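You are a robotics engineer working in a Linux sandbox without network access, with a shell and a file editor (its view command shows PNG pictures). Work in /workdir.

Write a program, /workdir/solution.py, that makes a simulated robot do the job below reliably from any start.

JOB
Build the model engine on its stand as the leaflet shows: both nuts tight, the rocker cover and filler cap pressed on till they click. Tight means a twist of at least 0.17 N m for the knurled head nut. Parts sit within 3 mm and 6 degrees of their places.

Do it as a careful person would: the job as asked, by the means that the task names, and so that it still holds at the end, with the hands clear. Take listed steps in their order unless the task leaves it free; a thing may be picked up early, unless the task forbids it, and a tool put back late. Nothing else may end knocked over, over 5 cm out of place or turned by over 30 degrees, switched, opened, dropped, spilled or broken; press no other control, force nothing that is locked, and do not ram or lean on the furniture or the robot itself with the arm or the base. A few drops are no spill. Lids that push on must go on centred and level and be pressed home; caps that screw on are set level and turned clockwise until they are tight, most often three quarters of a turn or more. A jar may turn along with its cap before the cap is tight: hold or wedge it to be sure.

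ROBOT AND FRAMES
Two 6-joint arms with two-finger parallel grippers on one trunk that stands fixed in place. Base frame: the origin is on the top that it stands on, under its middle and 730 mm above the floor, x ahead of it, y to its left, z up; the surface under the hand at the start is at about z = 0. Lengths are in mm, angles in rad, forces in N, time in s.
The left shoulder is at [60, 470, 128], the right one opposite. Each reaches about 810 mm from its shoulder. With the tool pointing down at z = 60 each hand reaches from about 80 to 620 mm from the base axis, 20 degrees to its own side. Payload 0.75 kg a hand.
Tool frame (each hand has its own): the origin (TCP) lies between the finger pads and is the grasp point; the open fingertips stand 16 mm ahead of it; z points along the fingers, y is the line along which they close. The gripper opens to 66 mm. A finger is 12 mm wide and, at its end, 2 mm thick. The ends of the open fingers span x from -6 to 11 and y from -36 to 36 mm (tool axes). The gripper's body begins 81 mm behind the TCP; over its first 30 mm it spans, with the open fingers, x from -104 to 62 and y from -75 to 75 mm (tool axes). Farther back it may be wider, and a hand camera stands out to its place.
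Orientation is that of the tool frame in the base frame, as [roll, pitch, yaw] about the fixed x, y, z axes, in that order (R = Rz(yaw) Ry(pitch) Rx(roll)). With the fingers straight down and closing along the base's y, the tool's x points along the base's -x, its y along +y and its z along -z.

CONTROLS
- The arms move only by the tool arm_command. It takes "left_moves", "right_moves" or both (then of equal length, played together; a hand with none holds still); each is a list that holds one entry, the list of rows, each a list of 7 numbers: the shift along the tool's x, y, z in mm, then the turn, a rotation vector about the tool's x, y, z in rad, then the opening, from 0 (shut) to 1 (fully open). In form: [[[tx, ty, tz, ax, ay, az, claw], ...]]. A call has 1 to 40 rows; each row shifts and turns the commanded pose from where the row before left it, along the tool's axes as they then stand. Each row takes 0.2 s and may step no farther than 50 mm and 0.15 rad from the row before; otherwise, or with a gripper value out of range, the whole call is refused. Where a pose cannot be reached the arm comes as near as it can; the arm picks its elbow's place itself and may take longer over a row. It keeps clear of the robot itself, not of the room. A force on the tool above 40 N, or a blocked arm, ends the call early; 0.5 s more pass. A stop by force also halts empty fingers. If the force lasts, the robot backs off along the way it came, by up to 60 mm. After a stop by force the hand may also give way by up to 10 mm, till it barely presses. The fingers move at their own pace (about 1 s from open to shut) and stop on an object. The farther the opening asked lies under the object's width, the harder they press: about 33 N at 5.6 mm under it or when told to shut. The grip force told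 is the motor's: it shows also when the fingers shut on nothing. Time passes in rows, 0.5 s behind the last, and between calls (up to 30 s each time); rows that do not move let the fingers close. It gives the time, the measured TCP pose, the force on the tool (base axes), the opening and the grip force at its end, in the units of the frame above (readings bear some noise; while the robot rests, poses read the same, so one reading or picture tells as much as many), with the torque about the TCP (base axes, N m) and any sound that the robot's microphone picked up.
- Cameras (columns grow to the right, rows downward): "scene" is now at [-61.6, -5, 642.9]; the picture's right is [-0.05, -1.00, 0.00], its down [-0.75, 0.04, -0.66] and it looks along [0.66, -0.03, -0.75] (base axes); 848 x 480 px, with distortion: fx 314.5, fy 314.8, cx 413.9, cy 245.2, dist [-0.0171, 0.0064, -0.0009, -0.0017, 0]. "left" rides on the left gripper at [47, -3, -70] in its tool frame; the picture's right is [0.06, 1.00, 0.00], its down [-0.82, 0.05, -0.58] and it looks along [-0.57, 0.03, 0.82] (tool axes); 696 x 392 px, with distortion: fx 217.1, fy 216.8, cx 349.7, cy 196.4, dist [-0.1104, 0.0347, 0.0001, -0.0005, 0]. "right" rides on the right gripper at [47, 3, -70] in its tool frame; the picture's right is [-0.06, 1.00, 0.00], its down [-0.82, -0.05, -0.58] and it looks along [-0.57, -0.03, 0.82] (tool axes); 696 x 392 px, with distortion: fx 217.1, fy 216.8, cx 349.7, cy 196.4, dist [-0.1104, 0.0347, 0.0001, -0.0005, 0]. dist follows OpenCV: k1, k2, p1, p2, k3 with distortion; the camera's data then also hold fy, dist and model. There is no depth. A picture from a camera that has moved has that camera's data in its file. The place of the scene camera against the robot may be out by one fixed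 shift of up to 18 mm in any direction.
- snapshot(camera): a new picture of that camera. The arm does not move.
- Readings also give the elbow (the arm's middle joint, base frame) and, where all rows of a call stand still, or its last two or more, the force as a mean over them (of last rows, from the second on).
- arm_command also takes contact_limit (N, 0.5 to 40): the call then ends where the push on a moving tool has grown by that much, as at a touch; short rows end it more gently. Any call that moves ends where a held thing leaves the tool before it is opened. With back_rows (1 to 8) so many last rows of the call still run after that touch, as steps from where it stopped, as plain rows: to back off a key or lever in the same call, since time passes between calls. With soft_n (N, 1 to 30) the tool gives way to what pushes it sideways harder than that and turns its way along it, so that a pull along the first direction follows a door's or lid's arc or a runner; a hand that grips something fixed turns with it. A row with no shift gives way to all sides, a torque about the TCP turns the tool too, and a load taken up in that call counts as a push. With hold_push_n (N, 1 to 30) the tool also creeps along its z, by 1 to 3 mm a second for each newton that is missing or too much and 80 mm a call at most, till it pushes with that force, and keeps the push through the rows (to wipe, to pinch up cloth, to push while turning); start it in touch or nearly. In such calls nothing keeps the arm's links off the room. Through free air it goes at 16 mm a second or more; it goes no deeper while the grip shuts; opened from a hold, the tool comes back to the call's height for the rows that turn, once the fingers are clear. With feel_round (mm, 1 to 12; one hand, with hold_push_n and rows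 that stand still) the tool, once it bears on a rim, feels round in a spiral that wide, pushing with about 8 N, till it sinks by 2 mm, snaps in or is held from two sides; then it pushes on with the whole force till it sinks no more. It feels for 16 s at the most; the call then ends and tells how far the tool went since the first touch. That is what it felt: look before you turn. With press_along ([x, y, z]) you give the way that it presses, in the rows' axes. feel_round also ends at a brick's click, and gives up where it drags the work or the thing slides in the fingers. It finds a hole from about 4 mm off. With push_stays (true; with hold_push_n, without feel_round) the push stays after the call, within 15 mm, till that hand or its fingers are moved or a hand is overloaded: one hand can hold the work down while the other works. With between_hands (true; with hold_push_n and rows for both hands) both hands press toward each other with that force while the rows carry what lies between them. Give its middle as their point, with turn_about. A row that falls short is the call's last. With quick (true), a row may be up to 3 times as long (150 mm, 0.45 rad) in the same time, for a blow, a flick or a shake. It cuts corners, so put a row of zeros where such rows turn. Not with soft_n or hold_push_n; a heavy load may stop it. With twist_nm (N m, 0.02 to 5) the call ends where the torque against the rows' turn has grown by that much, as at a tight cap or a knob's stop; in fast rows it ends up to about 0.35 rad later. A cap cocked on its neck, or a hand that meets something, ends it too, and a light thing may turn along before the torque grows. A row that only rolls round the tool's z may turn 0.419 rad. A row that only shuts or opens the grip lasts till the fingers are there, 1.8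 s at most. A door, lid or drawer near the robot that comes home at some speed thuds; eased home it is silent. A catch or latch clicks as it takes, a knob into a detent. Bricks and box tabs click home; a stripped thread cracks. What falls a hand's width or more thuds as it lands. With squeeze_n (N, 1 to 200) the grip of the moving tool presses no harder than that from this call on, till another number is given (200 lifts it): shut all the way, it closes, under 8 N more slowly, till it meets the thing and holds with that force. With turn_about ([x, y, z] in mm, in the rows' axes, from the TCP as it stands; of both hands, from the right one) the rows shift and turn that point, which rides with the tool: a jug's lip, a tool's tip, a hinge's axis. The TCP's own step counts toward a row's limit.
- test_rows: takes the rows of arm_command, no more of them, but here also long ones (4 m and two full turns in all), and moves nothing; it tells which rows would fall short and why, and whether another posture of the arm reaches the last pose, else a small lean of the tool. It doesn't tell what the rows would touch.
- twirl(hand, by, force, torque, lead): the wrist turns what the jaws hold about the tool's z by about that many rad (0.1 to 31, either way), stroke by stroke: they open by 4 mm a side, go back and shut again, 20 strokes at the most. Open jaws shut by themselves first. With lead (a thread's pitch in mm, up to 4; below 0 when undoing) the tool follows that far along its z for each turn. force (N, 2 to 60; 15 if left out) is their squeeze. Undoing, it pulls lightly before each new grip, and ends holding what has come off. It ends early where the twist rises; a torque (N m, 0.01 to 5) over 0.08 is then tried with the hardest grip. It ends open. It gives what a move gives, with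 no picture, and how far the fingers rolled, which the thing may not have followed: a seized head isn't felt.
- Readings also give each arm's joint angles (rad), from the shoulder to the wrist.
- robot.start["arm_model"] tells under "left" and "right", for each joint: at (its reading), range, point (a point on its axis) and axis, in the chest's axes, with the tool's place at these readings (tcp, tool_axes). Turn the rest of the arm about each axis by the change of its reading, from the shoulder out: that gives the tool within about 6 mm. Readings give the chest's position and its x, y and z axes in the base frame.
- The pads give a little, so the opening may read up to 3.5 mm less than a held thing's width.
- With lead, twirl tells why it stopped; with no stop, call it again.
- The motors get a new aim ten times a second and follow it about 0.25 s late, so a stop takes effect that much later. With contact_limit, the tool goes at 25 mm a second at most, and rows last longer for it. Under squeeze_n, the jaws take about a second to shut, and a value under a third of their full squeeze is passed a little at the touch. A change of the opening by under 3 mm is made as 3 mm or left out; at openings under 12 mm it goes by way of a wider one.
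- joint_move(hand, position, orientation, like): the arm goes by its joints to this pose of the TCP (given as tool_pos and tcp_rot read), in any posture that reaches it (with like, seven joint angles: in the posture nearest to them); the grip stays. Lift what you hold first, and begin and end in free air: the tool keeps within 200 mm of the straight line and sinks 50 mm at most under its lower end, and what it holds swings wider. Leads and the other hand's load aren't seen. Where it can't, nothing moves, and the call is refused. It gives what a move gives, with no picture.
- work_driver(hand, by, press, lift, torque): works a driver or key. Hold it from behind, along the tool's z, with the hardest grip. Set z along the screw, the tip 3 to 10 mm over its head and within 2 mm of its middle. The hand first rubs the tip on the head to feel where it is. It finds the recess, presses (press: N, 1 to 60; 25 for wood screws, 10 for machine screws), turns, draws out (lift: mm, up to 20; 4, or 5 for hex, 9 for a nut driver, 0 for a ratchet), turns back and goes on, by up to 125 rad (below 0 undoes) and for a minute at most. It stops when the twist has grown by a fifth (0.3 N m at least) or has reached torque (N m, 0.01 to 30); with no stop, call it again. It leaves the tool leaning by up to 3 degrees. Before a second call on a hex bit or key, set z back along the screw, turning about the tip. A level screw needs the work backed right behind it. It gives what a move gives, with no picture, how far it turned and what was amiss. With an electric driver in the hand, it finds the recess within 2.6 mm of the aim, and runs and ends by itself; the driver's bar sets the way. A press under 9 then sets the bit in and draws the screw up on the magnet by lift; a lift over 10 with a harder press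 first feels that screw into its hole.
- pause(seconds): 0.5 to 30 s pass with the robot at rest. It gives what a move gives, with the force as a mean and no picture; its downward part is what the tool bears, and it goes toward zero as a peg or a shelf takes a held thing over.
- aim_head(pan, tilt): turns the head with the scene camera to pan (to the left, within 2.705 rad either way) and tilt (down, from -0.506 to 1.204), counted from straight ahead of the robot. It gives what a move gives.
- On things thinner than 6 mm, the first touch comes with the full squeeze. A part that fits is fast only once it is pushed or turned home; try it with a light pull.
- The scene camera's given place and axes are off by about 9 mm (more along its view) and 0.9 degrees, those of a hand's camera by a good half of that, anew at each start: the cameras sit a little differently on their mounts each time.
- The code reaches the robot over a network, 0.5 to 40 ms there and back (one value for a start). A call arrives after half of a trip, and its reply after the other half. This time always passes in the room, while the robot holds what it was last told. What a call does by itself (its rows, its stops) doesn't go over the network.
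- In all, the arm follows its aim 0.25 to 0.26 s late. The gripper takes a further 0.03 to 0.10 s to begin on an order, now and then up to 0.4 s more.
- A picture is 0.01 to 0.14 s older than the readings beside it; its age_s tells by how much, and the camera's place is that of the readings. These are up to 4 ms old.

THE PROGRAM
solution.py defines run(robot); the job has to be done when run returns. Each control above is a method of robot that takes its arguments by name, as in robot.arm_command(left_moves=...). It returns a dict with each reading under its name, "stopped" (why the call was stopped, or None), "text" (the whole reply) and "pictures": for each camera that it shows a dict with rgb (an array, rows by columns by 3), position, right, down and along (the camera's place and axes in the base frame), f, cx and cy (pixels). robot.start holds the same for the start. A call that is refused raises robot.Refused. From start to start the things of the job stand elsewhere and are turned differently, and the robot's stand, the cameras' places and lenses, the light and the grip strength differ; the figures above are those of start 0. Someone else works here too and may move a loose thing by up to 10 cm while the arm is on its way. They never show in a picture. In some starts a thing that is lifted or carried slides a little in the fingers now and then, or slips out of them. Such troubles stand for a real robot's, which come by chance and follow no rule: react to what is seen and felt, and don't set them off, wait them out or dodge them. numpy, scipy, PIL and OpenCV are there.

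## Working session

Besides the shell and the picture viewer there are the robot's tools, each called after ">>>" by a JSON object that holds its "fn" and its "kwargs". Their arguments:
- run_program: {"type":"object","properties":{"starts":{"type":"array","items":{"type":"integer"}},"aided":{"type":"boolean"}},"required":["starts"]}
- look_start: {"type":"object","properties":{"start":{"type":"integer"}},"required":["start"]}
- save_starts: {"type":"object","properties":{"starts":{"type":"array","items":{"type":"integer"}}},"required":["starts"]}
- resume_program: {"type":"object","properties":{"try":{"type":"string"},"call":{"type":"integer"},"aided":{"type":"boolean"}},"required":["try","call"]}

Start 0 reads:
clock: 0.0
left_tool_pos: [287.3, 6.9, 230.8]
left_tcp_rot: [3.119, -0.012, 3.133]
left_wrist_force: [0.3, -0.8, -0.2]
left_moment: [0.04, 0.02, 0.02]
left_width: 65.9
left_finger_force: 0.0
left_joint angles: [1.114, 0.742, 0.0, 0.412, 0.002, 2.014, 1.105]
left_elbow: [169.0, 248.8, 309.0]
right_tool_pos: [408.3, -322.6, 233.1]
right_tcp_rot: [-3.133, -0.019, -3.138]
right_wrist_force: [0.3, 0.1, 0.0]
right_moment: [-0.01, -0.03, -0.01]
right_width: 65.9
right_finger_force: 0.1
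right_joint angles: [0.4, 0.077, 0.0, 1.459, 0.0, 1.627, 0.396]
right_elbow: [136.0, -438.1, 423.1]
chest position: [0.0, 0.1, 128.1]
chest axes: [[1.0, 0.0004, 0.0], [-0.0004, 1.0, 0.0], [0.0, 0.0, 1.0]]
head pan, tilt: [-0.051, 0.848]
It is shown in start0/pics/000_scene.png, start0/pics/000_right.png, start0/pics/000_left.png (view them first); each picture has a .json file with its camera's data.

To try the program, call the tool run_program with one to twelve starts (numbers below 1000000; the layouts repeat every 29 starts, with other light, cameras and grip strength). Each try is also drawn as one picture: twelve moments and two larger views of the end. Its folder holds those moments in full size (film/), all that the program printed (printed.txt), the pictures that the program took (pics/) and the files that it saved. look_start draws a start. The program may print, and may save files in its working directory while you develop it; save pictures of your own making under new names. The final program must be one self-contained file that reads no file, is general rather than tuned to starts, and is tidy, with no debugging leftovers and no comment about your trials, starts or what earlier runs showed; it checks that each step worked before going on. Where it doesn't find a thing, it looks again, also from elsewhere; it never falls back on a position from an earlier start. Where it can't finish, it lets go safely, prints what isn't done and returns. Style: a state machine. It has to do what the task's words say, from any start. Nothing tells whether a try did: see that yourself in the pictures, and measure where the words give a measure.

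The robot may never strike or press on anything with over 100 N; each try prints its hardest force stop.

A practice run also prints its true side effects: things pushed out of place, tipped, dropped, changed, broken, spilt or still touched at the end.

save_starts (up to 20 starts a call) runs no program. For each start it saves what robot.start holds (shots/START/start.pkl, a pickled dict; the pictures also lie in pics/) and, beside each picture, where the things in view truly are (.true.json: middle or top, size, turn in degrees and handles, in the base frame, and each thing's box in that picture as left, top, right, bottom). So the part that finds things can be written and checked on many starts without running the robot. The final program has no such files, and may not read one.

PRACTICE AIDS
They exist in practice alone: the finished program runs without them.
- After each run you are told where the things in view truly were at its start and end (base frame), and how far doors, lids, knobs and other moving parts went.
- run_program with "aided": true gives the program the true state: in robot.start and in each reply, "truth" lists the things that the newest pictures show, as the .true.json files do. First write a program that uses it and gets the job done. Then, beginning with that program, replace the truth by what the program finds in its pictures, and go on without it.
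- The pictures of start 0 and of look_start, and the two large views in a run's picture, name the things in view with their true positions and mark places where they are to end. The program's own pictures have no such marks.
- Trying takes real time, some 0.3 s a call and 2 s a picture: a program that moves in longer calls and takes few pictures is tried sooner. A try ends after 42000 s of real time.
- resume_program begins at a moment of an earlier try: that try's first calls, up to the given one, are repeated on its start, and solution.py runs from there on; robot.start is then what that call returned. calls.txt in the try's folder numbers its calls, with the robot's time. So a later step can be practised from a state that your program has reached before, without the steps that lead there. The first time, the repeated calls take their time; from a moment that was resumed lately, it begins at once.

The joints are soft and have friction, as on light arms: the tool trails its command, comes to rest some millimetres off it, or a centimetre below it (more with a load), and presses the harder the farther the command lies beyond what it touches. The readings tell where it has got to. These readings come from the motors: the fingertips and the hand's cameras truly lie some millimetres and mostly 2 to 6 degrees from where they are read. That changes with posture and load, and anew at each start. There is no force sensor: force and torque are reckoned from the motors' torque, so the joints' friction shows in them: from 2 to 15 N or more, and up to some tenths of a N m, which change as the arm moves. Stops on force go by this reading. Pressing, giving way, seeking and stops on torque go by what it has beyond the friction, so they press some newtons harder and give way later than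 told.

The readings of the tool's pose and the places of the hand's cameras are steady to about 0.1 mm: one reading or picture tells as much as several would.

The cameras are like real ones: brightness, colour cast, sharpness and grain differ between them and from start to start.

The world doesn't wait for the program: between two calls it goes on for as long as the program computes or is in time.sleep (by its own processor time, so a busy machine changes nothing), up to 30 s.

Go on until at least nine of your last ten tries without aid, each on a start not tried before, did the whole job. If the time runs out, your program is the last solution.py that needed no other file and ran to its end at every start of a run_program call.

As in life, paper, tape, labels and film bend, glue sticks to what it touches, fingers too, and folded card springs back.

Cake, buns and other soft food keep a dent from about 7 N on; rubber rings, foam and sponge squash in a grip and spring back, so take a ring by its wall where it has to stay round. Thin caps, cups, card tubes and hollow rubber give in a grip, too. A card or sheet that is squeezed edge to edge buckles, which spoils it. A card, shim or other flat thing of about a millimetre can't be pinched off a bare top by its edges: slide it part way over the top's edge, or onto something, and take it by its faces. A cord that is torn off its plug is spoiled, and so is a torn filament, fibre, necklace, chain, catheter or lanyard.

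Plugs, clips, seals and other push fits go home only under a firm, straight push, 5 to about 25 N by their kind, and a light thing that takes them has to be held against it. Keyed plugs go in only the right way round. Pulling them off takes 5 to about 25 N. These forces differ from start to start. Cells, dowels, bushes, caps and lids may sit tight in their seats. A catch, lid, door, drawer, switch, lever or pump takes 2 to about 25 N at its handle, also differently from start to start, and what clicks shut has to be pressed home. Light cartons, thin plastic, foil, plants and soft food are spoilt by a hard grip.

```bash
cd /workdir; ls -laR . | head -50; cat start0/pics/*.json; nproc; python3 -c "import cv2, scipy, numpy; print(cv2.__version__, scipy.__version__, numpy.__version__)"
```

```text
.:
total 16
drwxr-xr-x  4 agent agent 4096 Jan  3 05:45 .
drwxr-xr-x 22 root  root  4096 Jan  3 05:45 ..
drwxr-xr-x  2 agent agent 4096 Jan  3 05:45 pics
drwxr-xr-x  3 agent agent 4096 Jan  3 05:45 start0

./pics:
total 8
drwxr-xr-x 2 agent agent 4096 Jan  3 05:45 .
drwxr-xr-x 4 agent agent 4096 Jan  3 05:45 ..

./start0:
total 12
drwxr-xr-x 3 agent agent 4096 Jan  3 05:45 .
drwxr-xr-x 4 agent agent 4096 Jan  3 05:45 ..
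drwxr-xr-x 2 agent agent 4096 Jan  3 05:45 pics

./start0/pics:
total 1388
drwxr-xr-x 2 agent agent   4096 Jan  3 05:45 .
drwxr-xr-x 3 agent agent   4096 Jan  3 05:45 ..
-rw-r--r-- 1 agent agent    271 Jan  1  1970 000_left.json
-rw-r--r-- 1 agent agent 398140 Jan  1  1970 000_left.png
-rw-r--r-- 1 agent agent    277 Jan  1  1970 000_right.json
-rw-r--r-- 1 agent agent 404625 Jan  1  1970 000_right.png
-rw-r--r-- 1 agent agent    275 Jan  1  1970 000_scene.json
-rw-r--r-- 1 agent agent 593396 Jan  1  1970 000_scene.png
{"position": [240.3, 3.9, 301.3], "right": [-0.0514, 0.9984, 0.0221], "down": [0.8234, 0.0299, 0.5666], "along": [0.565, 0.0473, -0.8237], "f": 217.1, "cx": 349.7, "cy": 196.4, "fy": 216.8, "dist": [-0.1104, 0.0347, 0.0001, -0.0005, 0], "model": "radial", "age_s": 0.023}{"position": [361.9, -318.2, 305.1], "right": [0.0559, 0.9984, -0.0107], "down": [0.8274, -0.0403, 0.5603], "along": [0.5589, -0.0402, -0.8282], "f": 217.1, "cx": 349.7, "cy": 196.4, "fy": 216.8, "dist": [-0.1104, 0.0347, 0.0001, -0.0005, 0], "model": "radial", "age_s": 0.042}{"position": [-61.6, -5.0, 642.9], "right": [-0.0508, -0.9987, 0.0], "down": [-0.7496, 0.0381, -0.6608], "along": [0.6599, -0.0335, -0.7506], "f": 314.5, "cx": 413.9, "cy": 245.2, "fy": 314.8, "dist": [-0.0171, 0.0064, -0.0009, -0.0017, 0], "model": "radial", "age_s": 0.055}2
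4.12.0 1.16.1 2.3.5
```

View /workdir/start0/pics/000_scene.png

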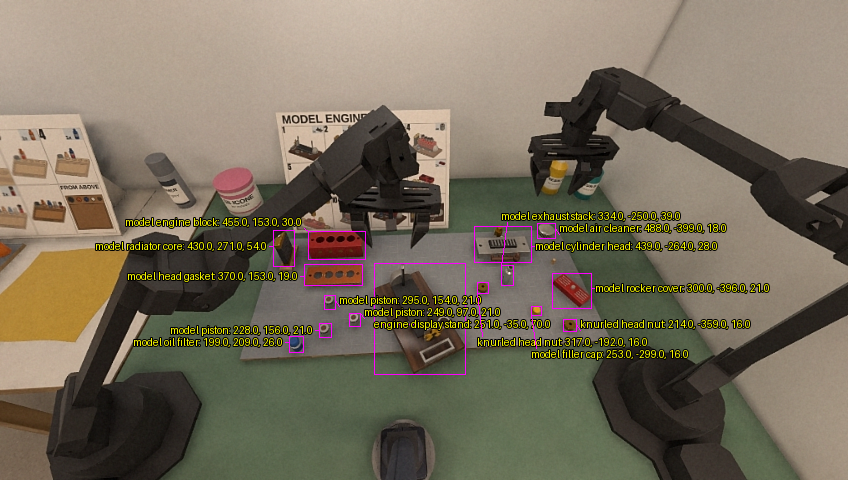

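View /workdir/start0/pics/000_right.png

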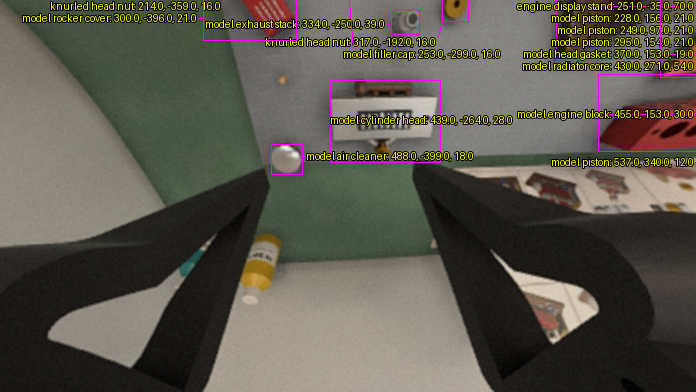

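View /workdir/start0/pics/000_left.png

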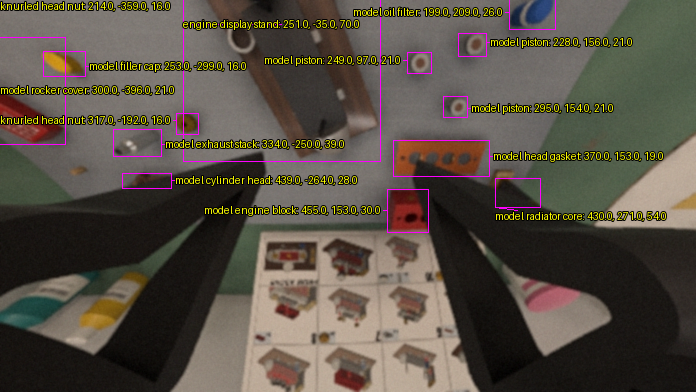

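>>> {"fn": "save_starts", "kwargs": {"starts": [0,1,2,3,4,5,6,7,8,9,10,11,12,13,14,15,16,17,18,19]}}

```text
shots/0: start.pkl, pics/000_scene.true.json, pics/000_right.true.json, pics/000_left.true.json
shots/1: start.pkl, pics/000_scene.true.json, pics/000_right.true.json, pics/000_left.true.json
shots/2: start.pkl, pics/000_scene.true.json, pics/000_right.true.json, pics/000_left.true.json
shots/3: start.pkl, pics/000_scene.true.json, pics/000_right.true.json, pics/000_left.true.json
shots/4: start.pkl, pics/000_scene.true.json, pics/000_right.true.json, pics/000_left.true.json
shots/5: start.pkl, pics/000_scene.true.json, pics/000_right.true.json, pics/000_left.true.json
shots/6: start.pkl, pics/000_scene.true.json, pics/000_right.true.json, pics/000_left.true.json
shots/7: start.pkl, pics/000_scene.true.json, pics/000_right.true.json, pics/000_left.true.json
shots/8: start.pkl, pics/000_scene.true.json, pics/000_right.true.json, pics/000_left.true.json
shots/9: start.pkl, pics/000_scene.true.json, pics/000_right.true.json, pics/000_left.true.json
shots/10: start.pkl, pics/000_scene.true.json, pics/000_right.true.json, pics/000_left.true.json
shots/11: start.pkl, pics/000_scene.true.json, pics/000_right.true.json, pics/000_left.true.json
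shots/12: start.pkl, pics/000_scene.true.json, pics/000_right.true.json, pics/000_left.true.json
shots/13: start.pkl, pics/000_scene.true.json, pics/000_right.true.json, pics/000_left.true.json
shots/14: start.pkl, pics/000_scene.true.json, pics/000_right.true.json, pics/000_left.true.json
shots/15: start.pkl, pics/000_scene.true.json, pics/000_right.true.json, pics/000_left.true.json
shots/16: start.pkl, pics/000_scene.true.json, pics/000_right.true.json, pics/000_left.true.json
shots/17: start.pkl, pics/000_scene.true.json, pics/000_right.true.json, pics/000_left.true.json
shots/18: start.pkl, pics/000_scene.true.json, pics/000_right.true.json, pics/000_left.true.json
shots/19: start.pkl, pics/000_scene.true.json, pics/000_right.true.json, pics/000_left.true.json
```

>>> {"fn": "look_start", "kwargs": {"start": 1}}

```text
clock: 0.0
left_tool_pos: [287.1, 25.1, 230.0]
left_tcp_rot: [3.12, -0.01, 3.137]
left_wrist_force: [0.0, -0.4, 0.9]
left_moment: [0.02, 0.05, -0.01]
left_width: 66.0
left_finger_force: 0.1
left_joint angles: [1.1, 0.592, 0.0, 0.689, 0.0, 1.885, 1.093]
left_elbow: [158.0, 277.0, 343.9]
right_tool_pos: [270.9, -228.4, 322.7]
right_tcp_rot: [-3.126, -0.014, -3.138]
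right_wrist_force: [-0.5, -0.6, -0.1]
right_moment: [-0.01, -0.01, -0.03]
right_width: 66.0
right_finger_force: 0.0
right_joint angles: [0.853, -0.068, 0.0, 1.332, 0.0, 1.901, 0.85]
right_elbow: [86.0, -440.9, 431.0]
chest position: [0.1, 0.1, 128.0]
chest axes: [[1.0, 0.0004, 0.0], [-0.0004, 1.0, 0.0], [0.0, 0.0, 1.0]]
head pan, tilt: [0.12, 1.1]
pictures: runs/002_start1/pics/000_scene.png, runs/002_start1/pics/000_right.png, runs/002_start1/pics/000_left.png
```

```bash
cd /workdir; python3 -c "
import json
d=json.load(open('shots/0/pics/000_scene.true.json'))
print(type(d))
for x in (d if isinstance(d,list) else d.items()): print(x)
import pickle
s=pickle.load(open('shots/0/start.pkl','rb'))
for k,v in s.items():
    if k!='pictures': print(k,':',v)
    else:
        for c,p in v.items(): print(c,{a:(b if a!='rgb' else b.shape) for a,b in p.items()})
"; ls shots/0/pics; free -g; pip list 2>/dev/null; which gcc g++ cc clang
```

```text
<class 'dict'>
('time_s', 0.0)
('things', [{'name': 'engine display stand', 'centre': [251.0, -35.0, 70.0], 'size': [208.0, 116.0, 121.0], 'yaw': 23.0, 'tilt': 0, 'foot_top_z': [9.0, 130.0], 'box': [374, 263, 465, 374]}, {'name': 'model engine block', 'centre': [455.0, 153.0, 30.0], 'size': [130.0, 52.0, 42.0], 'yaw': -90.0, 'tilt': 0, 'foot_top_z': [9.0, 51.0], 'box': [308, 231, 365, 259]}, {'name': 'model piston', 'centre': [228.0, 156.0, 21.0], 'size': [20.0, 20.0, 24.0], 'yaw': -90.0, 'tilt': 0, 'foot_top_z': [9.0, 33.0], 'box': [319, 323, 331, 337]}, {'name': 'model piston', 'centre': [249.0, 97.0, 21.0], 'size': [20.0, 20.0, 24.0], 'yaw': 94.0, 'tilt': 0, 'foot_top_z': [9.0, 33.0], 'box': [349, 313, 360, 326]}, {'name': 'model piston', 'centre': [537.0, 340.0, 12.0], 'size': [20.0, 20.0, 24.0], 'yaw': -63.0, 'tilt': 0, 'foot_top_z':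 [0.0, 24.0]}, {'name': 'model piston', 'centre': [295.0, 154.0, 21.0], 'size': [20.0, 20.0, 24.0], 'yaw': 113.0, 'tilt': 0, 'foot_top_z': [9.0, 33.0], 'box': [324, 295, 335, 309]}, {'name': 'model head gasket', 'centre': [370.0, 153.0, 19.0], 'size': [130.0, 52.0, 2.0], 'yaw': -90.0, 'tilt': 0, 'foot_top_z': [18.0, 20.0], 'box': [304, 264, 362, 285]}, {'name': 'model cylinder head', 'centre': [439.0, -264.0, 28.0], 'size': [130.0, 100.0, 38.0], 'yaw': -90.0, 'tilt': 0, 'foot_top_z': [9.0, 47.0], 'box': [474, 226, 531, 262]}, {'name': 'model air cleaner', 'centre': [488.0, -399.0, 18.0], 'size': [42.0, 42.0, 18.0], 'yaw': -121.0, 'tilt': 0, 'foot_top_z': [9.0, 27.0], 'box': [537, 223, 555, 238]}, {'name': 'model exhaust stack', 'centre': [334.0, -250.0, 39.0], 'size': [18.0, 18.0, 60.0], 'yaw': -57.0, 'tilt': 0, 'foot_top_z': [9.0, 69.0], 'box': [501, 265, 513, 285]}, {'name': 'model radiator core', 'centre': [430.0, 271.0, 54.0], 'size': [14.0, 56.0, 90.0], 'yaw': -90.0, 'tilt': 0, 'foot_top_z': [9.0, 99.0], 'box': [273, 230, 294, 266]}, {'name': 'model oil filter', 'centre': [199.0, 209.0, 26.0], 'size': [20.0, 20.0, 34.0], 'yaw': 88.0, 'tilt': 0, 'foot_top_z': [9.0, 43.0], 'box': [289, 336, 303, 352]}, {'name': 'knurled head nut', 'centre': [214.0, -359.0, 16.0], 'size': [23.0, 23.0, 14.0], 'yaw': 41.0, 'tilt': 0, 'foot_top_z': [9.0, 23.0], 'box': [563, 319, 576, 331]}, {'name': 'knurled head nut', 'centre': [317.0, -192.0, 16.0], 'size': [23.0, 23.0, 14.0], 'yaw': -154.0, 'tilt': 0, 'foot_top_z': [9.0, 23.0], 'box': [477, 282, 488, 293]}, {'name': 'model rocker cover', 'centre': [300.0, -396.0, 21.0], 'size': [78.0, 34.0, 24.0], 'yaw': 31.0, 'tilt': 0, 'foot_top_z': [9.0, 33.0], 'box': [552, 273, 591, 308]}, {'name': 'model filler cap', 'centre': [253.0, -299.0, 16.0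], 'size': [17.0, 17.0, 14.0], 'yaw': 89.0, 'tilt': 0, 'foot_top_z': [9.0, 23.0], 'box': [531, 306, 541, 315]}])
stopped : None
text : clock: 0.0
left_tool_pos: [287.3, 6.9, 230.8]
left_tcp_rot: [3.119, -0.012, 3.133]
left_wrist_force: [0.3, -0.8, -0.2]
left_moment: [0.04, 0.02, 0.02]
left_width: 65.9
left_finger_force: 0.0
left_joint angles: [1.114, 0.742, 0.0, 0.412, 0.002, 2.014, 1.105]
left_elbow: [169.0, 248.8, 309.0]
right_tool_pos: [408.3, -322.6, 233.1]
right_tcp_rot: [-3.133, -0.019, -3.138]
right_wrist_force: [0.3, 0.1, 0.0]
right_moment: [-0.01, -0.03, -0.01]
right_width: 65.9
right_finger_force: 0.1
right_joint angles: [0.4, 0.077, 0.0, 1.459, 0.0, 1.627, 0.396]
right_elbow: [136.0, -438.1, 423.1]
chest position: [0.0, 0.1, 128.1]
chest axes: [[1.0, 0.0004, 0.0], [-0.0004, 1.0, 0.0], [0.0, 0.0, 1.0]]
head pan, tilt: [-0.051, 0.848]
clock : 0.0
left_tool_pos : [287.3, 6.9, 230.8]
left_tcp_rot : [3.119, -0.012, 3.133]
left_wrist_force : [0.3, -0.8, -0.2]
left_moment : [0.04, 0.02, 0.02]
left_width : 65.9
left_finger_force : 0.0
left_joint angles : [1.114, 0.742, 0.0, 0.412, 0.002, 2.014, 1.105]
left_elbow : [169.0, 248.8, 309.0]
right_tool_pos : [408.3, -322.6, 233.1]
right_tcp_rot : [-3.133, -0.019, -3.138]
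right_wrist_force : [0.3, 0.1, 0.0]
right_moment : [-0.01, -0.03, -0.01]
right_width : 65.9
right_finger_force : 0.1
right_joint angles : [0.4, 0.077, 0.0, 1.459, 0.0, 1.627, 0.396]
right_elbow : [136.0, -438.1, 423.1]
chest position : [0.0, 0.1, 128.1]
chest axes : [[1.0, 0.0004, 0.0], [-0.0004, 1.0, 0.0], [0.0, 0.0, 1.0]]
head pan, tilt : [-0.051, 0.848]
scene {'position': array([-61.6,  -5. , 642.9]), 'right': array([-0.0508, -0.9987,  0.    ]), 'down': array([-0.7496,  0.0381, -0.6608]), 'along': array([ 0.6599, -0.0335, -0.7506]), 'f': 314.5, 'cx': 413.9, 'cy': 245.2, 'fy': 314.8, 'dist': array([-0.0171,  0.0064, -0.0009, -0.0017,  0.    ]), 'model': 'radial', 'age_s': 0.055, 'rgb': (480, 848, 3)}
right {'position': array([ 361.9, -318.2,  305.1]), 'right': array([ 0.0559,  0.9984, -0.0107]), 'down': array([ 0.8274, -0.0403,  0.5603]), 'along': array([ 0.5589, -0.0402, -0.8282]), 'f': 217.1, 'cx': 349.7, 'cy': 196.4, 'fy': 216.8, 'dist': array([-1.104e-01,  3.470e-02,  1.000e-04, -5.000e-04,  0.000e+00]), 'model': 'radial', 'age_s': 0.042, 'rgb': (392, 696, 3)}
left {'position': array([240.3,   3.9, 301.3]), 'right': array([-0.0514,  0.9984,  0.0221]), 'down': array([0.8234, 0.0299, 0.5666]), 'along': array([ 0.565 ,  0.0473, -0.8237]), 'f': 217.1, 'cx': 349.7, 'cy': 196.4, 'fy': 216.8, 'dist': array([-1.104e-01,  3.470e-02,  1.000e-04, -5.000e-04,  0.000e+00]), 'model': 'radial', 'age_s': 0.023, 'rgb': (392, 696, 3)}
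arm_model : {'left': {'at': [1.11422, 0.74246, 0.0, 0.41103, 0.00122, 2.01324, 1.10549], 'range': [[-3.05433, 3.05433], [-1.81514, 1.22173], [0.0, 0.0], [0.03491, 3.10669], [-3.05433, 3.05433], [-1.8326, 2.19911], [-3.05433, 3.05433]], 'point': [[60.0, 470.0, -48.0], [60.0, 470.0, 0.0], [60.0, 470.0, 0.0], [168.8, 248.6, 180.8], [249.4, 84.4, 261.8], [289.7, 2.4, 302.3], [288.4, 4.7, 197.6]], 'axis': [[0.0, 0.0, -1.0], [0.8975, 0.4409, 0.0], [0.0, 0.0, 0.0], [0.8975, 0.4409, 0.0], [-0.4031, 0.8206, -0.4052], [0.8978, 0.4405, -0.0011], [0.0121, -0.0222, 0.9997]], 'slides': [False, False, False, False, False, False, False], 'tcp': [287.4, 6.8, 102.7], 'tool_axes': [[-0.9999, 0.0083, 0.0115], [0.0086, 0.9997, 0.0221], [-0.0114, 0.0222, -0.9997]]}, 'right': {'at': [0.4002, 0.07679, 0.0, 1.45944, -0.0007, 1.627, 0.39567], 'range': [[-3.05433, 3.05433], [-1.81514, 1.22173], [0.0, 0.0], [0.03491, 3.10669], [-3.05433, 3.05433], [-1.8326, 2.19911], [-3.05433, 3.05433]], 'point': [[60.0, -470.0, -48.0], [60.0, -470.0, 0.0], [60.0, -470.0, 0.0], [135.9, -437.9, 294.6], [320.0, -360.0, 301.5], [412.0, -321.1, 304.9], [409.9, -322.0, 200.2]], 'axis': [[0.0, 0.0, 1.0], [-0.3897, 0.921, 0.0], [0.0, 0.0, 0.0], [-0.3897, 0.921, 0.0], [0.9204, 0.3894, 0.0345], [-0.3896, 0.921, -0.0007], [-0.0197, -0.0091, -0.9998]], 'slides': [False, False, False, False, False, False, False], 'tcp': [408.1, -322.9, 105.2], 'tool_axes': [[-0.9998, -0.0036, 0.0189], [-0.0038, 1.0, -0.009], [-0.0189, -0.0091, -0.9998]]}}
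000_left.json
000_left.png
000_left.true.json
000_right.json
000_right.png
000_right.true.json
000_scene.json
000_scene.png
000_scene.true.json
               total        used        free      shared  buff/cache   available
Mem:               3           0           3           0           0           3
Swap:              0           0           0which: no gcc in (/usr/local/sbin:/usr/local/bin:/usr/sbin:/usr/bin:/sbin:/bin)
which: no g++ in (/usr/local/sbin:/usr/local/bin:/usr/sbin:/usr/bin:/sbin:/bin)
which: no cc in (/usr/local/sbin:/usr/local/bin:/usr/sbin:/usr/bin:/sbin:/bin)
which: no clang in (/usr/local/sbin:/usr/local/bin:/usr/sbin:/usr/bin:/sbin:/bin)
```

View /workdir/runs/002_start1/pics/000_scene.png

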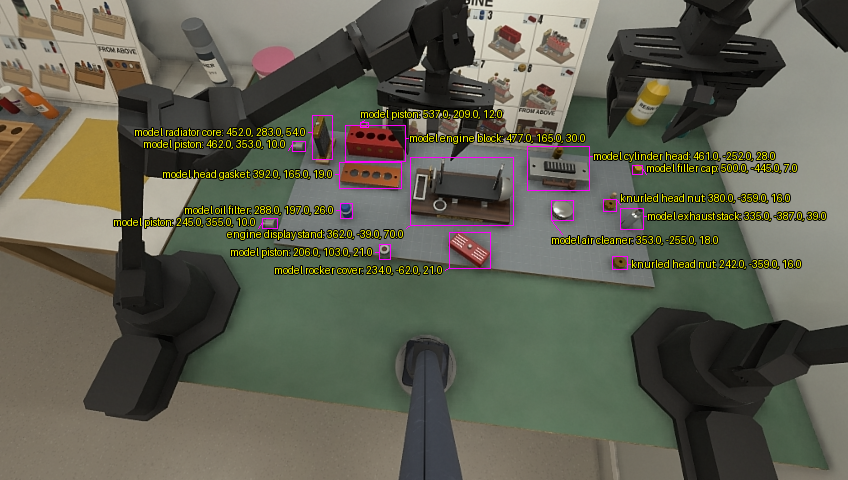

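>>> {"fn": "save_starts", "kwargs": {"starts": [20,21,22,23,24,25,26,27,28,29,30,31,58,59]}}

```text
shots/20: start.pkl, pics/000_scene.true.json, pics/000_right.true.json, pics/000_left.true.json
shots/21: start.pkl, pics/000_scene.true.json, pics/000_right.true.json, pics/000_left.true.json
shots/22: start.pkl, pics/000_scene.true.json, pics/000_right.true.json, pics/000_left.true.json
shots/23: start.pkl, pics/000_scene.true.json, pics/000_right.true.json, pics/000_left.true.json
shots/24: start.pkl, pics/000_scene.true.json, pics/000_right.true.json, pics/000_left.true.json
shots/25: start.pkl, pics/000_scene.true.json, pics/000_right.true.json, pics/000_left.true.json
shots/26: start.pkl, pics/000_scene.true.json, pics/000_right.true.json, pics/000_left.true.json
shots/27: start.pkl, pics/000_scene.true.json, pics/000_right.true.json, pics/000_left.true.json
shots/28: start.pkl, pics/000_scene.true.json, pics/000_right.true.json, pics/000_left.true.json
shots/29: start.pkl, pics/000_scene.true.json, pics/000_right.true.json, pics/000_left.true.json
shots/30: start.pkl, pics/000_scene.true.json, pics/000_right.true.json, pics/000_left.true.json
shots/31: start.pkl, pics/000_scene.true.json, pics/000_right.true.json, pics/000_left.true.json
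shots/58: start.pkl, pics/000_scene.true.json, pics/000_right.true.json, pics/000_left.true.json
shots/59: start.pkl, pics/000_scene.true.json, pics/000_right.true.json, pics/000_left.true.json
```

```bash
cd /workdir; mkdir -p dev; cat > dev/tab.py <<'E'
import json,glob,sys
for s in list(range(32))+[58,59]:
    T={}
    for c in ['scene','left','right']:
        try: d=json.load(open(f'shots/{s}/pics/000_{c}.true.json'))
        except: continue
        for t in d['things']:
            T[(t['name'],tuple(t['centre']))]=t
    print('==',s,len(T))
    o=[]
    for (n,c),t in sorted(T.items()):
        n=n.replace('model ','').split()
        n=n[-1] if n[-1] not in('core',) else n[0]
        o.append(f"{n}({c[0]:.0f},{c[1]:.0f},{c[2]:.0f}"+(f" y{t['yaw']:.0f}" if n in('stand','block','gasket','head','cover','radiator') or t['tilt'] else '')+(f" T{t['tilt']}" if t['tilt'] else '')+")")
    print(' '.join(o))
E
python3 dev/tab.py
```

```text
== 0 16
stand(251,-35,70 y23) nut(214,-359,16) nut(317,-192,16) cleaner(488,-399,18) head(439,-264,28 y-90) block(455,153,30 y-90) stack(334,-250,39) cap(253,-299,16) gasket(370,153,19 y-90) filter(199,209,26) piston(228,156,21) piston(249,97,21) piston(295,154,21) piston(537,340,12) radiator(430,271,54 y-90) cover(300,-396,21 y31)
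== 1 16
stand(362,-39,70 y-90) nut(242,-359,16) nut(380,-359,16) cleaner(353,-255,18) head(461,-252,28 y-90) block(477,165,30 y-90) stack(335,-387,39) cap(500,-445,7) gasket(392,165,19 y-90) filter(288,197,26) piston(206,103,21) piston(245,355,10 y3 T90) piston(462,353,10 y179 T90) piston(537,209,12) radiator(452,283,54 y-90) cover(234,-62,21 y-122)
== 2 16
stand(261,-163,69 y-6 T1) nut(336,-281,16) nut(396,-458,7 y-106 T180) cleaner(295,-361,18) head(461,-252,28 y-90) block(477,165,30 y-90) stack(387,-274,39) cap(470,-378,16) gasket(392,165,19 y-90) filter(264,108,26) piston(207,18,21) piston(223,285,21) piston(232,-45,21) piston(271,306,21) radiator(452,283,54 y-90) cover(210,-301,21 y-17)
== 3 16
stand(369,9,70 y-172) nut(374,-169,16) nut(432,-418,16) cleaner(271,-395,18) head(454,-257,28 y-90) block(469,160,30 y-90) stack(257,-315,39) cap(211,-40,16) gasket(384,160,19 y-90) filter(379,352,17) piston(245,139,21) piston(267,264,21) piston(424,352,12) piston(509,283,21) radiator(444,278,54 y-90) cover(201,-320,21 y103)
== 4 16
stand(352,-36,70 y-89) nut(204,80,16) nut(225,2,16) cleaner(425,-430,16 y118 T25) head(453,-248,28 y-89) block(462,103,30 y-102) stack(296,-247,39) cap(358,-244,16) gasket(380,168,19 y-89) filter(206,268,26) piston(202,-86,21) piston(259,329,21) piston(505,253,21) piston(540,292,12) radiator(438,286,54 y-89) cover(205,-304,21 y104)
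== 5 16
stand(259,-91,69 y-170 T1) nut(247,140,16) nut(517,-371,16) cleaner(265,-386,18) head(461,-252,28 y-90) block(433,-74,30 y77) stack(382,-416,39) cap(223,-332,16) gasket(392,165,19 y-90) filter(302,279,26) piston(235,20,21) piston(243,217,21) piston(374,61,21) piston(517,294,21) radiator(452,283,54 y-90) cover(269,-221,21 y137)
== 6 16
stand(334,-77,70 y-161) nut(270,-232,16) nut(418,-409,16) cleaner(353,-308,18) head(461,-252,28 y-90) block(477,165,30 y-90) stack(222,-313,39) cap(252,-396,16) gasket(392,165,19 y-90) filter(228,214,26) piston(226,147,21) piston(299,362,10 y-180 T90) piston(321,77,21) piston(552,320,10 y-92 T90) radiator(452,283,54 y-90) cover(308,-404,21 y-69)
== 7 16
stand(376,-32,70 y-179) board(362,-47,12) nut(299,-288,16) nut(304,-403,16) cleaner(333,-349,18) head(461,-252,28 y-90) block(471,182,30 y83) stack(269,-127,39) cap(231,-71,16) gasket(392,165,19 y-90) filter(176,103,10 y-90 T90) piston(229,267,21) piston(269,78,21) piston(272,287,21) radiator(452,283,54 y-90) cover(360,-227,21 y-90)
== 8 16
stand(362,-39,70 y-90) nut(347,-220,16) nut(407,-351,16) cleaner(236,-68,18) head(461,-252,28 y-90) block(467,125,30 y85) stack(248,-338,39) cap(455,-360,16) gasket(392,165,19 y-90) filter(549,289,10 y103 T90) piston(203,161,21) piston(219,260,21) piston(403,349,12) piston(465,324,21) radiator(452,283,54 y-90) cover(286,-394,21 y2)
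== 9 16
stand(362,-39,70 y-90) nut(225,21,16) nut(487,-416,16) cleaner(365,-426,18) head(461,-252,28 y-90) block(477,165,30 y-90) stack(415,-423,39) cap(275,-63,16) gasket(392,165,19 y-90) filter(291,211,26) piston(177,124,10 y82 T90) piston(277,40,21) piston(279,264,21) piston(406,359,10 y-177 T90) radiator(452,283,54 y-90) cover(258,-331,21 y41)
== 10 16
stand(405,-30,70 y95) nut(246,-344,16) nut(277,-113,16) cleaner(259,-400,18) head(461,-252,28 y-90) block(477,165,30 y-90) stack(335,-375,39) cap(310,-271,16) gasket(392,165,19 y-90) filter(315,267,26) piston(218,-52,21) piston(242,173,21) piston(467,349,10 y1 T90) piston(541,286,12) radiator(452,283,54 y-90) cover(490,-378,21 y123)
== 11 16
stand(390,-51,70 y-69) nut(204,-37,16) nut(269,-119,16) cleaner(295,-397,18) head(461,-252,28 y-90) block(477,165,30 y-90) stack(315,-210,39) cap(345,-298,16) gasket(392,165,19 y-90) filter(217,199,26) piston(217,47,21) piston(323,106,21) piston(352,277,21) piston(406,353,10 y-9 T90) radiator(452,283,54 y-90) cover(410,-436,19 y-33 T12)
== 12 16
stand(362,-39,70 y-90) nut(209,-73,16) nut(274,44,16) cleaner(361,-433,16 y13 T25) head(461,-252,28 y-90) block(477,165,30 y-90) stack(305,-350,39) cap(286,-408,16) gasket(392,165,19 y-90) filter(254,-30,26) piston(177,23,10 y90 T90) piston(263,225,21) piston(274,351,12) piston(305,117,21) radiator(452,283,54 y-90) cover(445,-383,21 y-151)
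== 13 16
stand(207,-33,68 y-168 T1) nut(258,-389,16) nut(426,-406,16) cleaner(499,-370,18) head(446,-251,28 y-91) block(472,165,30 y-91) stack(298,-344,39) cap(292,-170,16) gasket(387,167,19 y-91) filter(370,70,26) piston(216,271,21) piston(222,209,21) piston(238,84,21) piston(378,1,21) radiator(450,284,54 y-91) cover(346,-224,21 y-91)
== 14 16
stand(404,-19,70 y-99) nut(487,-351,16) nut(506,-446,7) cleaner(354,-332,18) head(456,-240,28 y-90) block(473,177,30 y-90) stack(230,-310,39) cap(232,-13,16) gasket(388,177,19 y-90) filter(248,286,26) piston(219,123,21) piston(242,26,21) piston(262,-78,21) piston(289,338,21) radiator(448,295,54 y-90) cover(267,-396,21 y-138)
== 15 16
stand(356,-42,70 y-90) nut(224,-41,16) nut(261,-83,16) cleaner(462,-383,18) head(455,-255,28 y-90) block(471,162,30 y-90) stack(370,-303,39) cap(327,-308,16) gasket(386,162,19 y-90) filter(538,352,17) piston(222,67,21) piston(232,288,21) piston(236,205,21) piston(287,287,21) radiator(446,280,54 y-90) cover(245,-323,21 y84)
== 16 16
stand(404,-28,70 y-84) nut(332,-176,16) nut(371,-220,16) cleaner(428,-446,14 y-90 T14) head(461,-252,28 y-90) block(477,165,30 y-90) stack(287,-419,39) cap(248,-6,16) gasket(392,165,19 y-90) filter(529,345,17) piston(175,49,10 y-93 T90) piston(249,328,21) piston(371,325,21) piston(473,317,21) radiator(452,283,54 y-90) cover(219,-320,21 y118)
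== 17 16
stand(346,-30,70 y-92) nut(199,-303,16) nut(429,-375,16) cleaner(310,-360,18) head(438,-246,28 y-92) block(468,170,30 y-92) stack(349,-417,39) cap(311,-267,16) gasket(383,173,19 y-92) filter(243,73,26) piston(260,127,21) piston(289,335,21) piston(342,306,21) piston(370,370,10 y-5 T90) radiator(447,289,54 y-92) cover(227,-34,21 y-15)
== 18 16
stand(357,-45,70 y3) nut(281,-206,16) nut(345,-181,16) cleaner(328,-331,18) head(444,-247,28 y-90) block(462,170,30 y-90) stack(501,-355,39) cap(436,-376,16) gasket(377,170,19 y-90) filter(210,170,26) piston(217,-25,21) piston(284,79,21) piston(295,203,21) piston(352,281,21) radiator(437,288,54 y-90) cover(305,-427,20 y-16 T18)
== 19 16
stand(343,-35,70 y-90) nut(198,59,16) nut(267,-352,16) cleaner(332,-419,18) head(440,-249,28 y-90) block(460,181,30 y-94) stack(437,-401,39) cap(212,-313,16) gasket(374,168,19 y-90) filter(199,231,26) piston(205,11,21) piston(237,47,21) piston(281,312,21) piston(321,363,10 y-179 T90) radiator(434,286,54 y-90) cover(340,-223,21 y-90)
== 20 16
stand(379,-39,70 y56) nut(353,-277,16) nut(366,-405,16) cleaner(441,-407,18) head(461,-252,28 y-90) block(477,165,30 y-90) stack(171,-297,9 y-92 T90) cap(214,-62,16) gasket(392,165,19 y-90) filter(416,320,26) piston(203,-25,21) piston(259,175,21) piston(266,331,21) piston(540,221,12) radiator(452,283,54 y-90) cover(291,-324,21 y-89)
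== 21 16
stand(362,-35,70 y53) nut(222,-366,16) nut(343,-404,16) cleaner(508,-354,18) head(461,-252,28 y-90) block(477,165,30 y-90) stack(282,-368,39) cap(382,-318,16) gasket(392,165,19 y-90) filter(203,2,26) piston(242,214,21) piston(295,194,21) piston(317,238,21) piston(330,316,21) radiator(452,283,54 y-90) cover(475,-440,19 y-92 T10)
== 22 16
stand(280,-39,70 y-22) nut(189,-314,10 y-69 T54) nut(284,-280,16) cleaner(505,-368,18) head(455,-256,28 y-88) block(458,161,30 y-88) stack(350,-277,39) cap(300,-351,16) gasket(373,159,19 y-88) filter(266,352,17) piston(236,267,21) piston(246,96,21) piston(346,293,21) piston(411,320,21) radiator(430,278,54 y-88) cover(334,-431,21 y157)
== 23 16
stand(288,-28,70 y17) board(362,-47,12) nut(269,-141,16) nut(470,-400,16) cleaner(214,-343,18) head(461,-252,28 y-90) block(477,165,30 y-90) stack(383,-252,39) cap(490,-359,16) gasket(392,165,19 y-90) filter(208,164,26) piston(258,94,21) piston(441,332,21) piston(508,267,21) radiator(452,283,54 y-90) cover(340,-387,21 y16)
== 24 16
stand(300,-32,70 y128) nut(311,-247,16) nut(424,-352,16) cleaner(228,-331,18) head(461,-252,28 y-90) block(475,137,30 y94) stack(333,-376,39) cap(405,-437,10 y-4 T38) gasket(392,165,19 y-90) filter(206,179,26) piston(306,317,21) piston(375,285,21) piston(481,236,21) piston(485,320,21) radiator(452,283,54 y-90) cover(378,-265,21 y-91)
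== 25 16
stand(349,-21,70 y-91) nut(243,-346,16) nut(299,-444,7) cleaner(301,-319,18) head(443,-237,28 y-91) block(470,180,30 y-91) stack(429,-330,39) cap(309,-375,16) gasket(385,182,19 y-91) filter(334,334,26) piston(235,-3,21) piston(243,38,21) piston(244,80,21) piston(269,207,21) radiator(448,298,54 y-91) cover(222,-68,21 y163)
== 26 16
stand(362,-39,70 y-90) board(362,-47,12) nut(248,3,16) nut(260,116,16) cleaner(271,-227,18) head(461,-252,28 y-90) block(463,96,30 y86) stack(437,-425,39) cap(373,-238,16) gasket(392,165,19 y-90) filter(210,171,26) piston(243,259,21) piston(303,182,21) piston(462,225,21) radiator(452,283,54 y-90) cover(216,-343,21 y-48)
== 27 16
stand(352,-41,70 y-91) nut(230,-391,16) nut(394,-428,16) cleaner(248,-34,18) head(449,-255,28 y-91) block(469,162,30 y-91) stack(498,-386,39) cap(230,18,16) gasket(384,163,19 y-91) filter(258,63,26) piston(202,81,21) piston(239,138,21) piston(261,198,21) piston(271,321,21) radiator(445,280,54 y-91) cover(205,-311,21 y-135)
== 28 16
stand(266,-49,70 y56) nut(301,-406,16) nut(352,-361,16) cleaner(488,-399,18) head(456,-260,28 y-89) block(462,157,30 y-89) stack(300,-286,39) cap(394,-429,16) gasket(377,155,19 y-89) filter(234,182,26) piston(229,344,10 y-171 T90) piston(267,137,21) piston(281,311,21) piston(379,349,12) radiator(434,275,54 y-89) cover(355,-238,21 y-89)
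== 29 16
stand(251,-35,70 y23) nut(214,-359,16) nut(317,-192,16) cleaner(488,-399,18) head(439,-264,28 y-90) block(455,153,30 y-90) stack(334,-250,39) cap(253,-299,16) gasket(370,153,19 y-90) filter(199,209,26) piston(228,156,21) piston(249,97,21) piston(295,154,21) piston(537,340,12) radiator(430,271,54 y-90) cover(300,-396,21 y31)
== 30 16
stand(362,-39,70 y-90) nut(242,-359,16) nut(380,-359,16) cleaner(353,-255,18) head(461,-252,28 y-90) block(477,165,30 y-90) stack(335,-387,39) cap(500,-445,7) gasket(392,165,19 y-90) filter(288,197,26) piston(206,103,21) piston(246,354,10 y3 T90) piston(462,353,10 y179 T90) piston(538,208,12) radiator(452,283,54 y-90) cover(234,-62,21 y-122)
== 31 16
stand(261,-163,69 y-6 T1) nut(336,-281,16) nut(396,-458,7 y-106 T180) cleaner(295,-361,18) head(461,-252,28 y-90) block(477,165,30 y-90) stack(387,-274,39) cap(470,-378,16) gasket(392,165,19 y-90) filter(264,108,26) piston(207,18,21) piston(223,285,21) piston(232,-45,21) piston(271,306,21) radiator(452,283,54 y-90) cover(210,-301,21 y-17)
== 58 16
stand(251,-35,70 y23) nut(214,-359,16) nut(317,-192,16) cleaner(488,-399,18) head(439,-264,28 y-90) block(455,153,30 y-90) stack(334,-250,39) cap(253,-299,16) gasket(370,153,19 y-90) filter(199,209,26) piston(228,156,21) piston(249,97,21) piston(295,154,21) piston(537,340,12) radiator(430,271,54 y-90) cover(300,-396,21 y31)
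== 59 16
stand(362,-39,70 y-90) nut(242,-359,16) nut(380,-359,16) cleaner(353,-255,18) head(461,-252,28 y-90) block(477,165,30 y-90) stack(335,-387,39) cap(500,-445,7) gasket(392,165,19 y-90) filter(288,197,26) piston(206,103,21) piston(245,355,10 y3 T90) piston(462,353,10 y179 T90) piston(537,209,12) radiator(452,283,54 y-90) cover(234,-62,21 y-122)
```

```bash
cd /workdir; python3 -c "
import json
for s in [7,23,26]:
  for c in ['scene','left','right']:
    d=json.load(open(f'shots/{s}/pics/000_{c}.true.json'))
    for t in d['things']:
        if 'board' in t['name']: print(s,c,t)
    print([k for k in d])
import cv2,numpy as np
def crop(s):
    im=cv2.imread(f'shots/{s}/pics/000_scene.png')
    d=json.load(open(f'shots/{s}/pics/000_scene.true.json'))
    b=np.array([t['box'] for t in d['things'] if 'box' in t])
    cx=(b[:,0].min()+b[:,2].max())//2; cy=(b[:,1].min()+b[:,3].max())//2-30
    im=cv2.copyMakeBorder(im,300,300,300,300,0)
    return cv2.resize(im[cy+300-130:cy+300+130,cx+300-230:cx+300+230],None,fx=2,fy=2,interpolation=cv2.INTER_CUBIC)
cv2.imwrite('pics/m.png',np.vstack([np.hstack([crop(2),crop(7)]),np.hstack([crop(22),crop(26)])]))
"
```

```text
7 scene {'name': 'engine project board', 'centre': [362.0, -47.0, 12.0], 'size': [760.0, 320.0, 23.0], 'yaw': -90.0, 'tilt': 0, 'foot_top_z': [0.0, 23.0], 'box': [222, 144, 549, 312]}
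['time_s', 'things']
7 left {'name': 'engine project board', 'centre': [362.0, -47.0, 12.0], 'size': [760.0, 320.0, 23.0], 'yaw': -90.0, 'tilt': 0, 'foot_top_z': [0.0, 23.0], 'box': [-3733, -1933, 617, 262]}
['time_s', 'things']
7 right {'name': 'engine project board', 'centre': [362.0, -47.0, 12.0], 'size': [760.0, 320.0, 23.0], 'yaw': -90.0, 'tilt': 0, 'foot_top_z': [0.0, 23.0], 'box': [5, -678, 1878, 251]}
['time_s', 'things']
23 scene {'name': 'engine project board', 'centre': [362.0, -47.0, 12.0], 'size': [760.0, 320.0, 23.0], 'yaw': -90.0, 'tilt': 0, 'foot_top_z': [0.0, 23.0], 'box': [254, 178, 697, 360]}
['time_s', 'things']
23 left {'name': 'engine project board', 'centre': [362.0, -47.0, 12.0], 'size': [760.0, 320.0, 23.0], 'yaw': -90.0, 'tilt': 0, 'foot_top_z': [0.0, 23.0], 'box': [-317, -87, 505, 245]}
['time_s', 'things']
23 right {'name': 'engine project board', 'centre': [362.0, -47.0, 12.0], 'size': [760.0, 320.0, 23.0], 'yaw': -90.0, 'tilt': 0, 'foot_top_z': [0.0, 23.0], 'box': [67, -337, 1492, 231]}
['time_s', 'things']
26 scene {'name': 'engine project board', 'centre': [362.0, -47.0, 12.0], 'size': [760.0, 320.0, 23.0], 'yaw': -90.0, 'tilt': 0, 'foot_top_z': [0.0, 23.0], 'box': [212, 177, 619, 338]}
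['time_s', 'things']
26 left {'name': 'engine project board', 'centre': [362.0, -47.0, 12.0], 'size': [760.0, 320.0, 23.0], 'yaw': -90.0, 'tilt': 0, 'foot_top_z': [0.0, 23.0], 'box': [-4265, -1629, 551, 279]}
['time_s', 'things']
26 right {'name': 'engine project board', 'centre': [362.0, -47.0, 12.0], 'size': [760.0, 320.0, 23.0], 'yaw': -90.0, 'tilt': 0, 'foot_top_z': [0.0, 23.0], 'box': [112, -898, 2676, 280]}
['time_s', 'things']
```

View /workdir/pics/m.png

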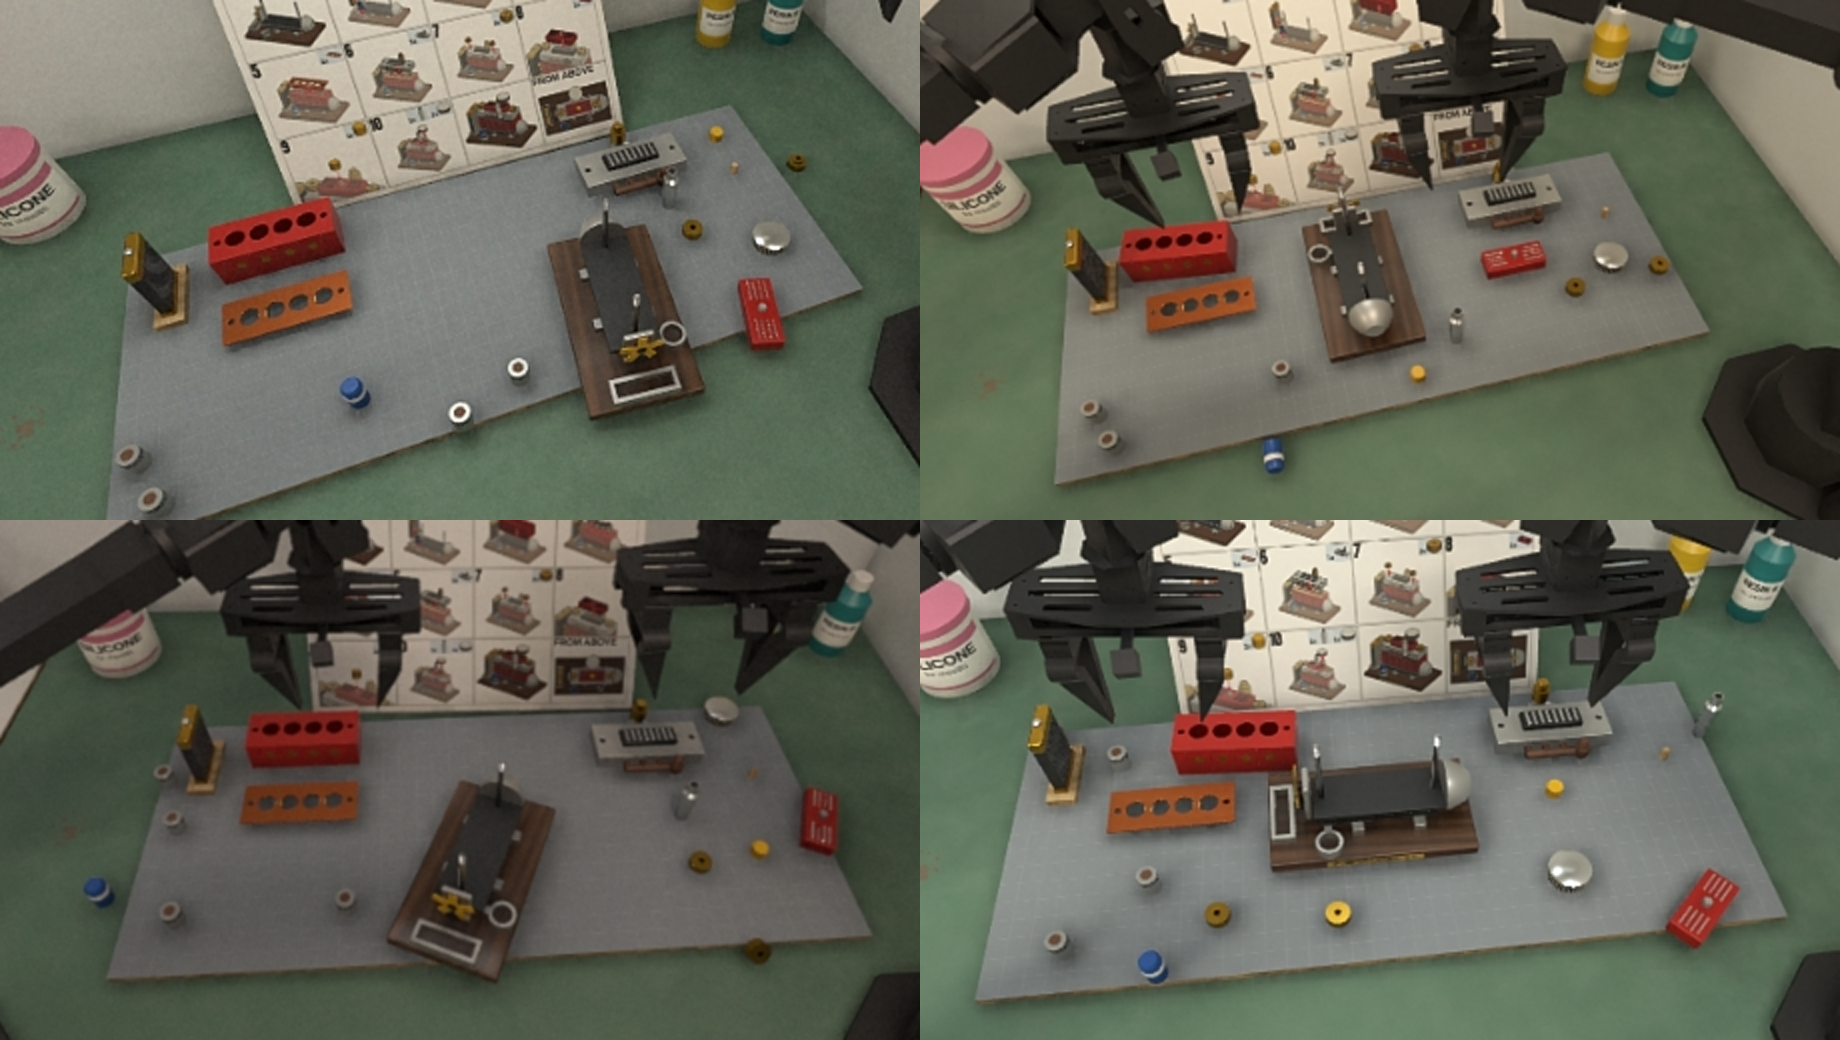

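```bash
cd /workdir; cat > solution.py <<'E'
import numpy as np, time, os, pickle, sys
from scipy.spatial.transform import Rotation as Rot
def pose(r,h):
    return np.array(r[h+'_tool_pos'],float), Rot.from_euler('xyz',r[h+'_tcp_rot']).as_matrix()
def rows_to(p0,R0,p1,R1,claw,step=40,astep=0.12):
    rv=Rot.from_matrix(R0.T@R1).as_rotvec()
    n=int(max(1,np.ceil(np.linalg.norm(p1-p0)/step),np.ceil(np.linalg.norm(rv)/astep)))
    rows=[];R=R0
    for i in range(n):
        rows.append([*map(float,R.T@(p1-p0)/n),*map(float,rv/n),claw]); R=R@Rot.from_rotvec(rv/n).as_matrix()
    return rows
DOWN=np.diag([-1.,1,-1])
def run(robot):
    print(os.getcwd(), os.listdir('.'), [a for a in dir(robot) if not a.startswith('_')])
    r=robot.start
    print(r.get('truth'))
    def go(h,p,R,claw=1):
        nonlocal r
        t=time.time()
        r=robot.arm_command(**{h+'_moves':[rows_to(*pose(r,h),np.array(p,float),R,claw)]})
        print('go',h,p,'->',r[h+'_tool_pos'],r[h+'_tcp_rot'],r[h+'_wrist_force'],r['stopped'],list(r['pictures']),r['clock'],time.time()-t)
    go('left',[300,330,280],DOWN)
    print(r['text']); print(r.keys())
    for i in range(3):
        t=time.time()
        r=robot.arm_command(left_moves=[[[0,0,0,0,0,0,1]]]);h='left'
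        print('zero',r[h+'_tool_pos'],r[h+'_tcp_rot'],r[h+'_wrist_force'],r['clock'],time.time()-t)
    go('right',[300,-380,280],DOWN)
    t=time.time()
    r=robot.aim_head(pan=0,tilt=0.85); print(list(r['pictures']),r['clock'],time.time()-t)
    t=time.time()
    s=robot.snapshot(camera='scene'); print(s['text'],s.keys(),time.time()-t)
    t=time.time()
    s=robot.snapshot(camera='left'); print(time.time()-t)
    print(s.get('truth'))
    print(robot.test_rows(left_moves=[[[-900,0,0,0,0,0,1]]]))
E
```

```text
(no output)
```

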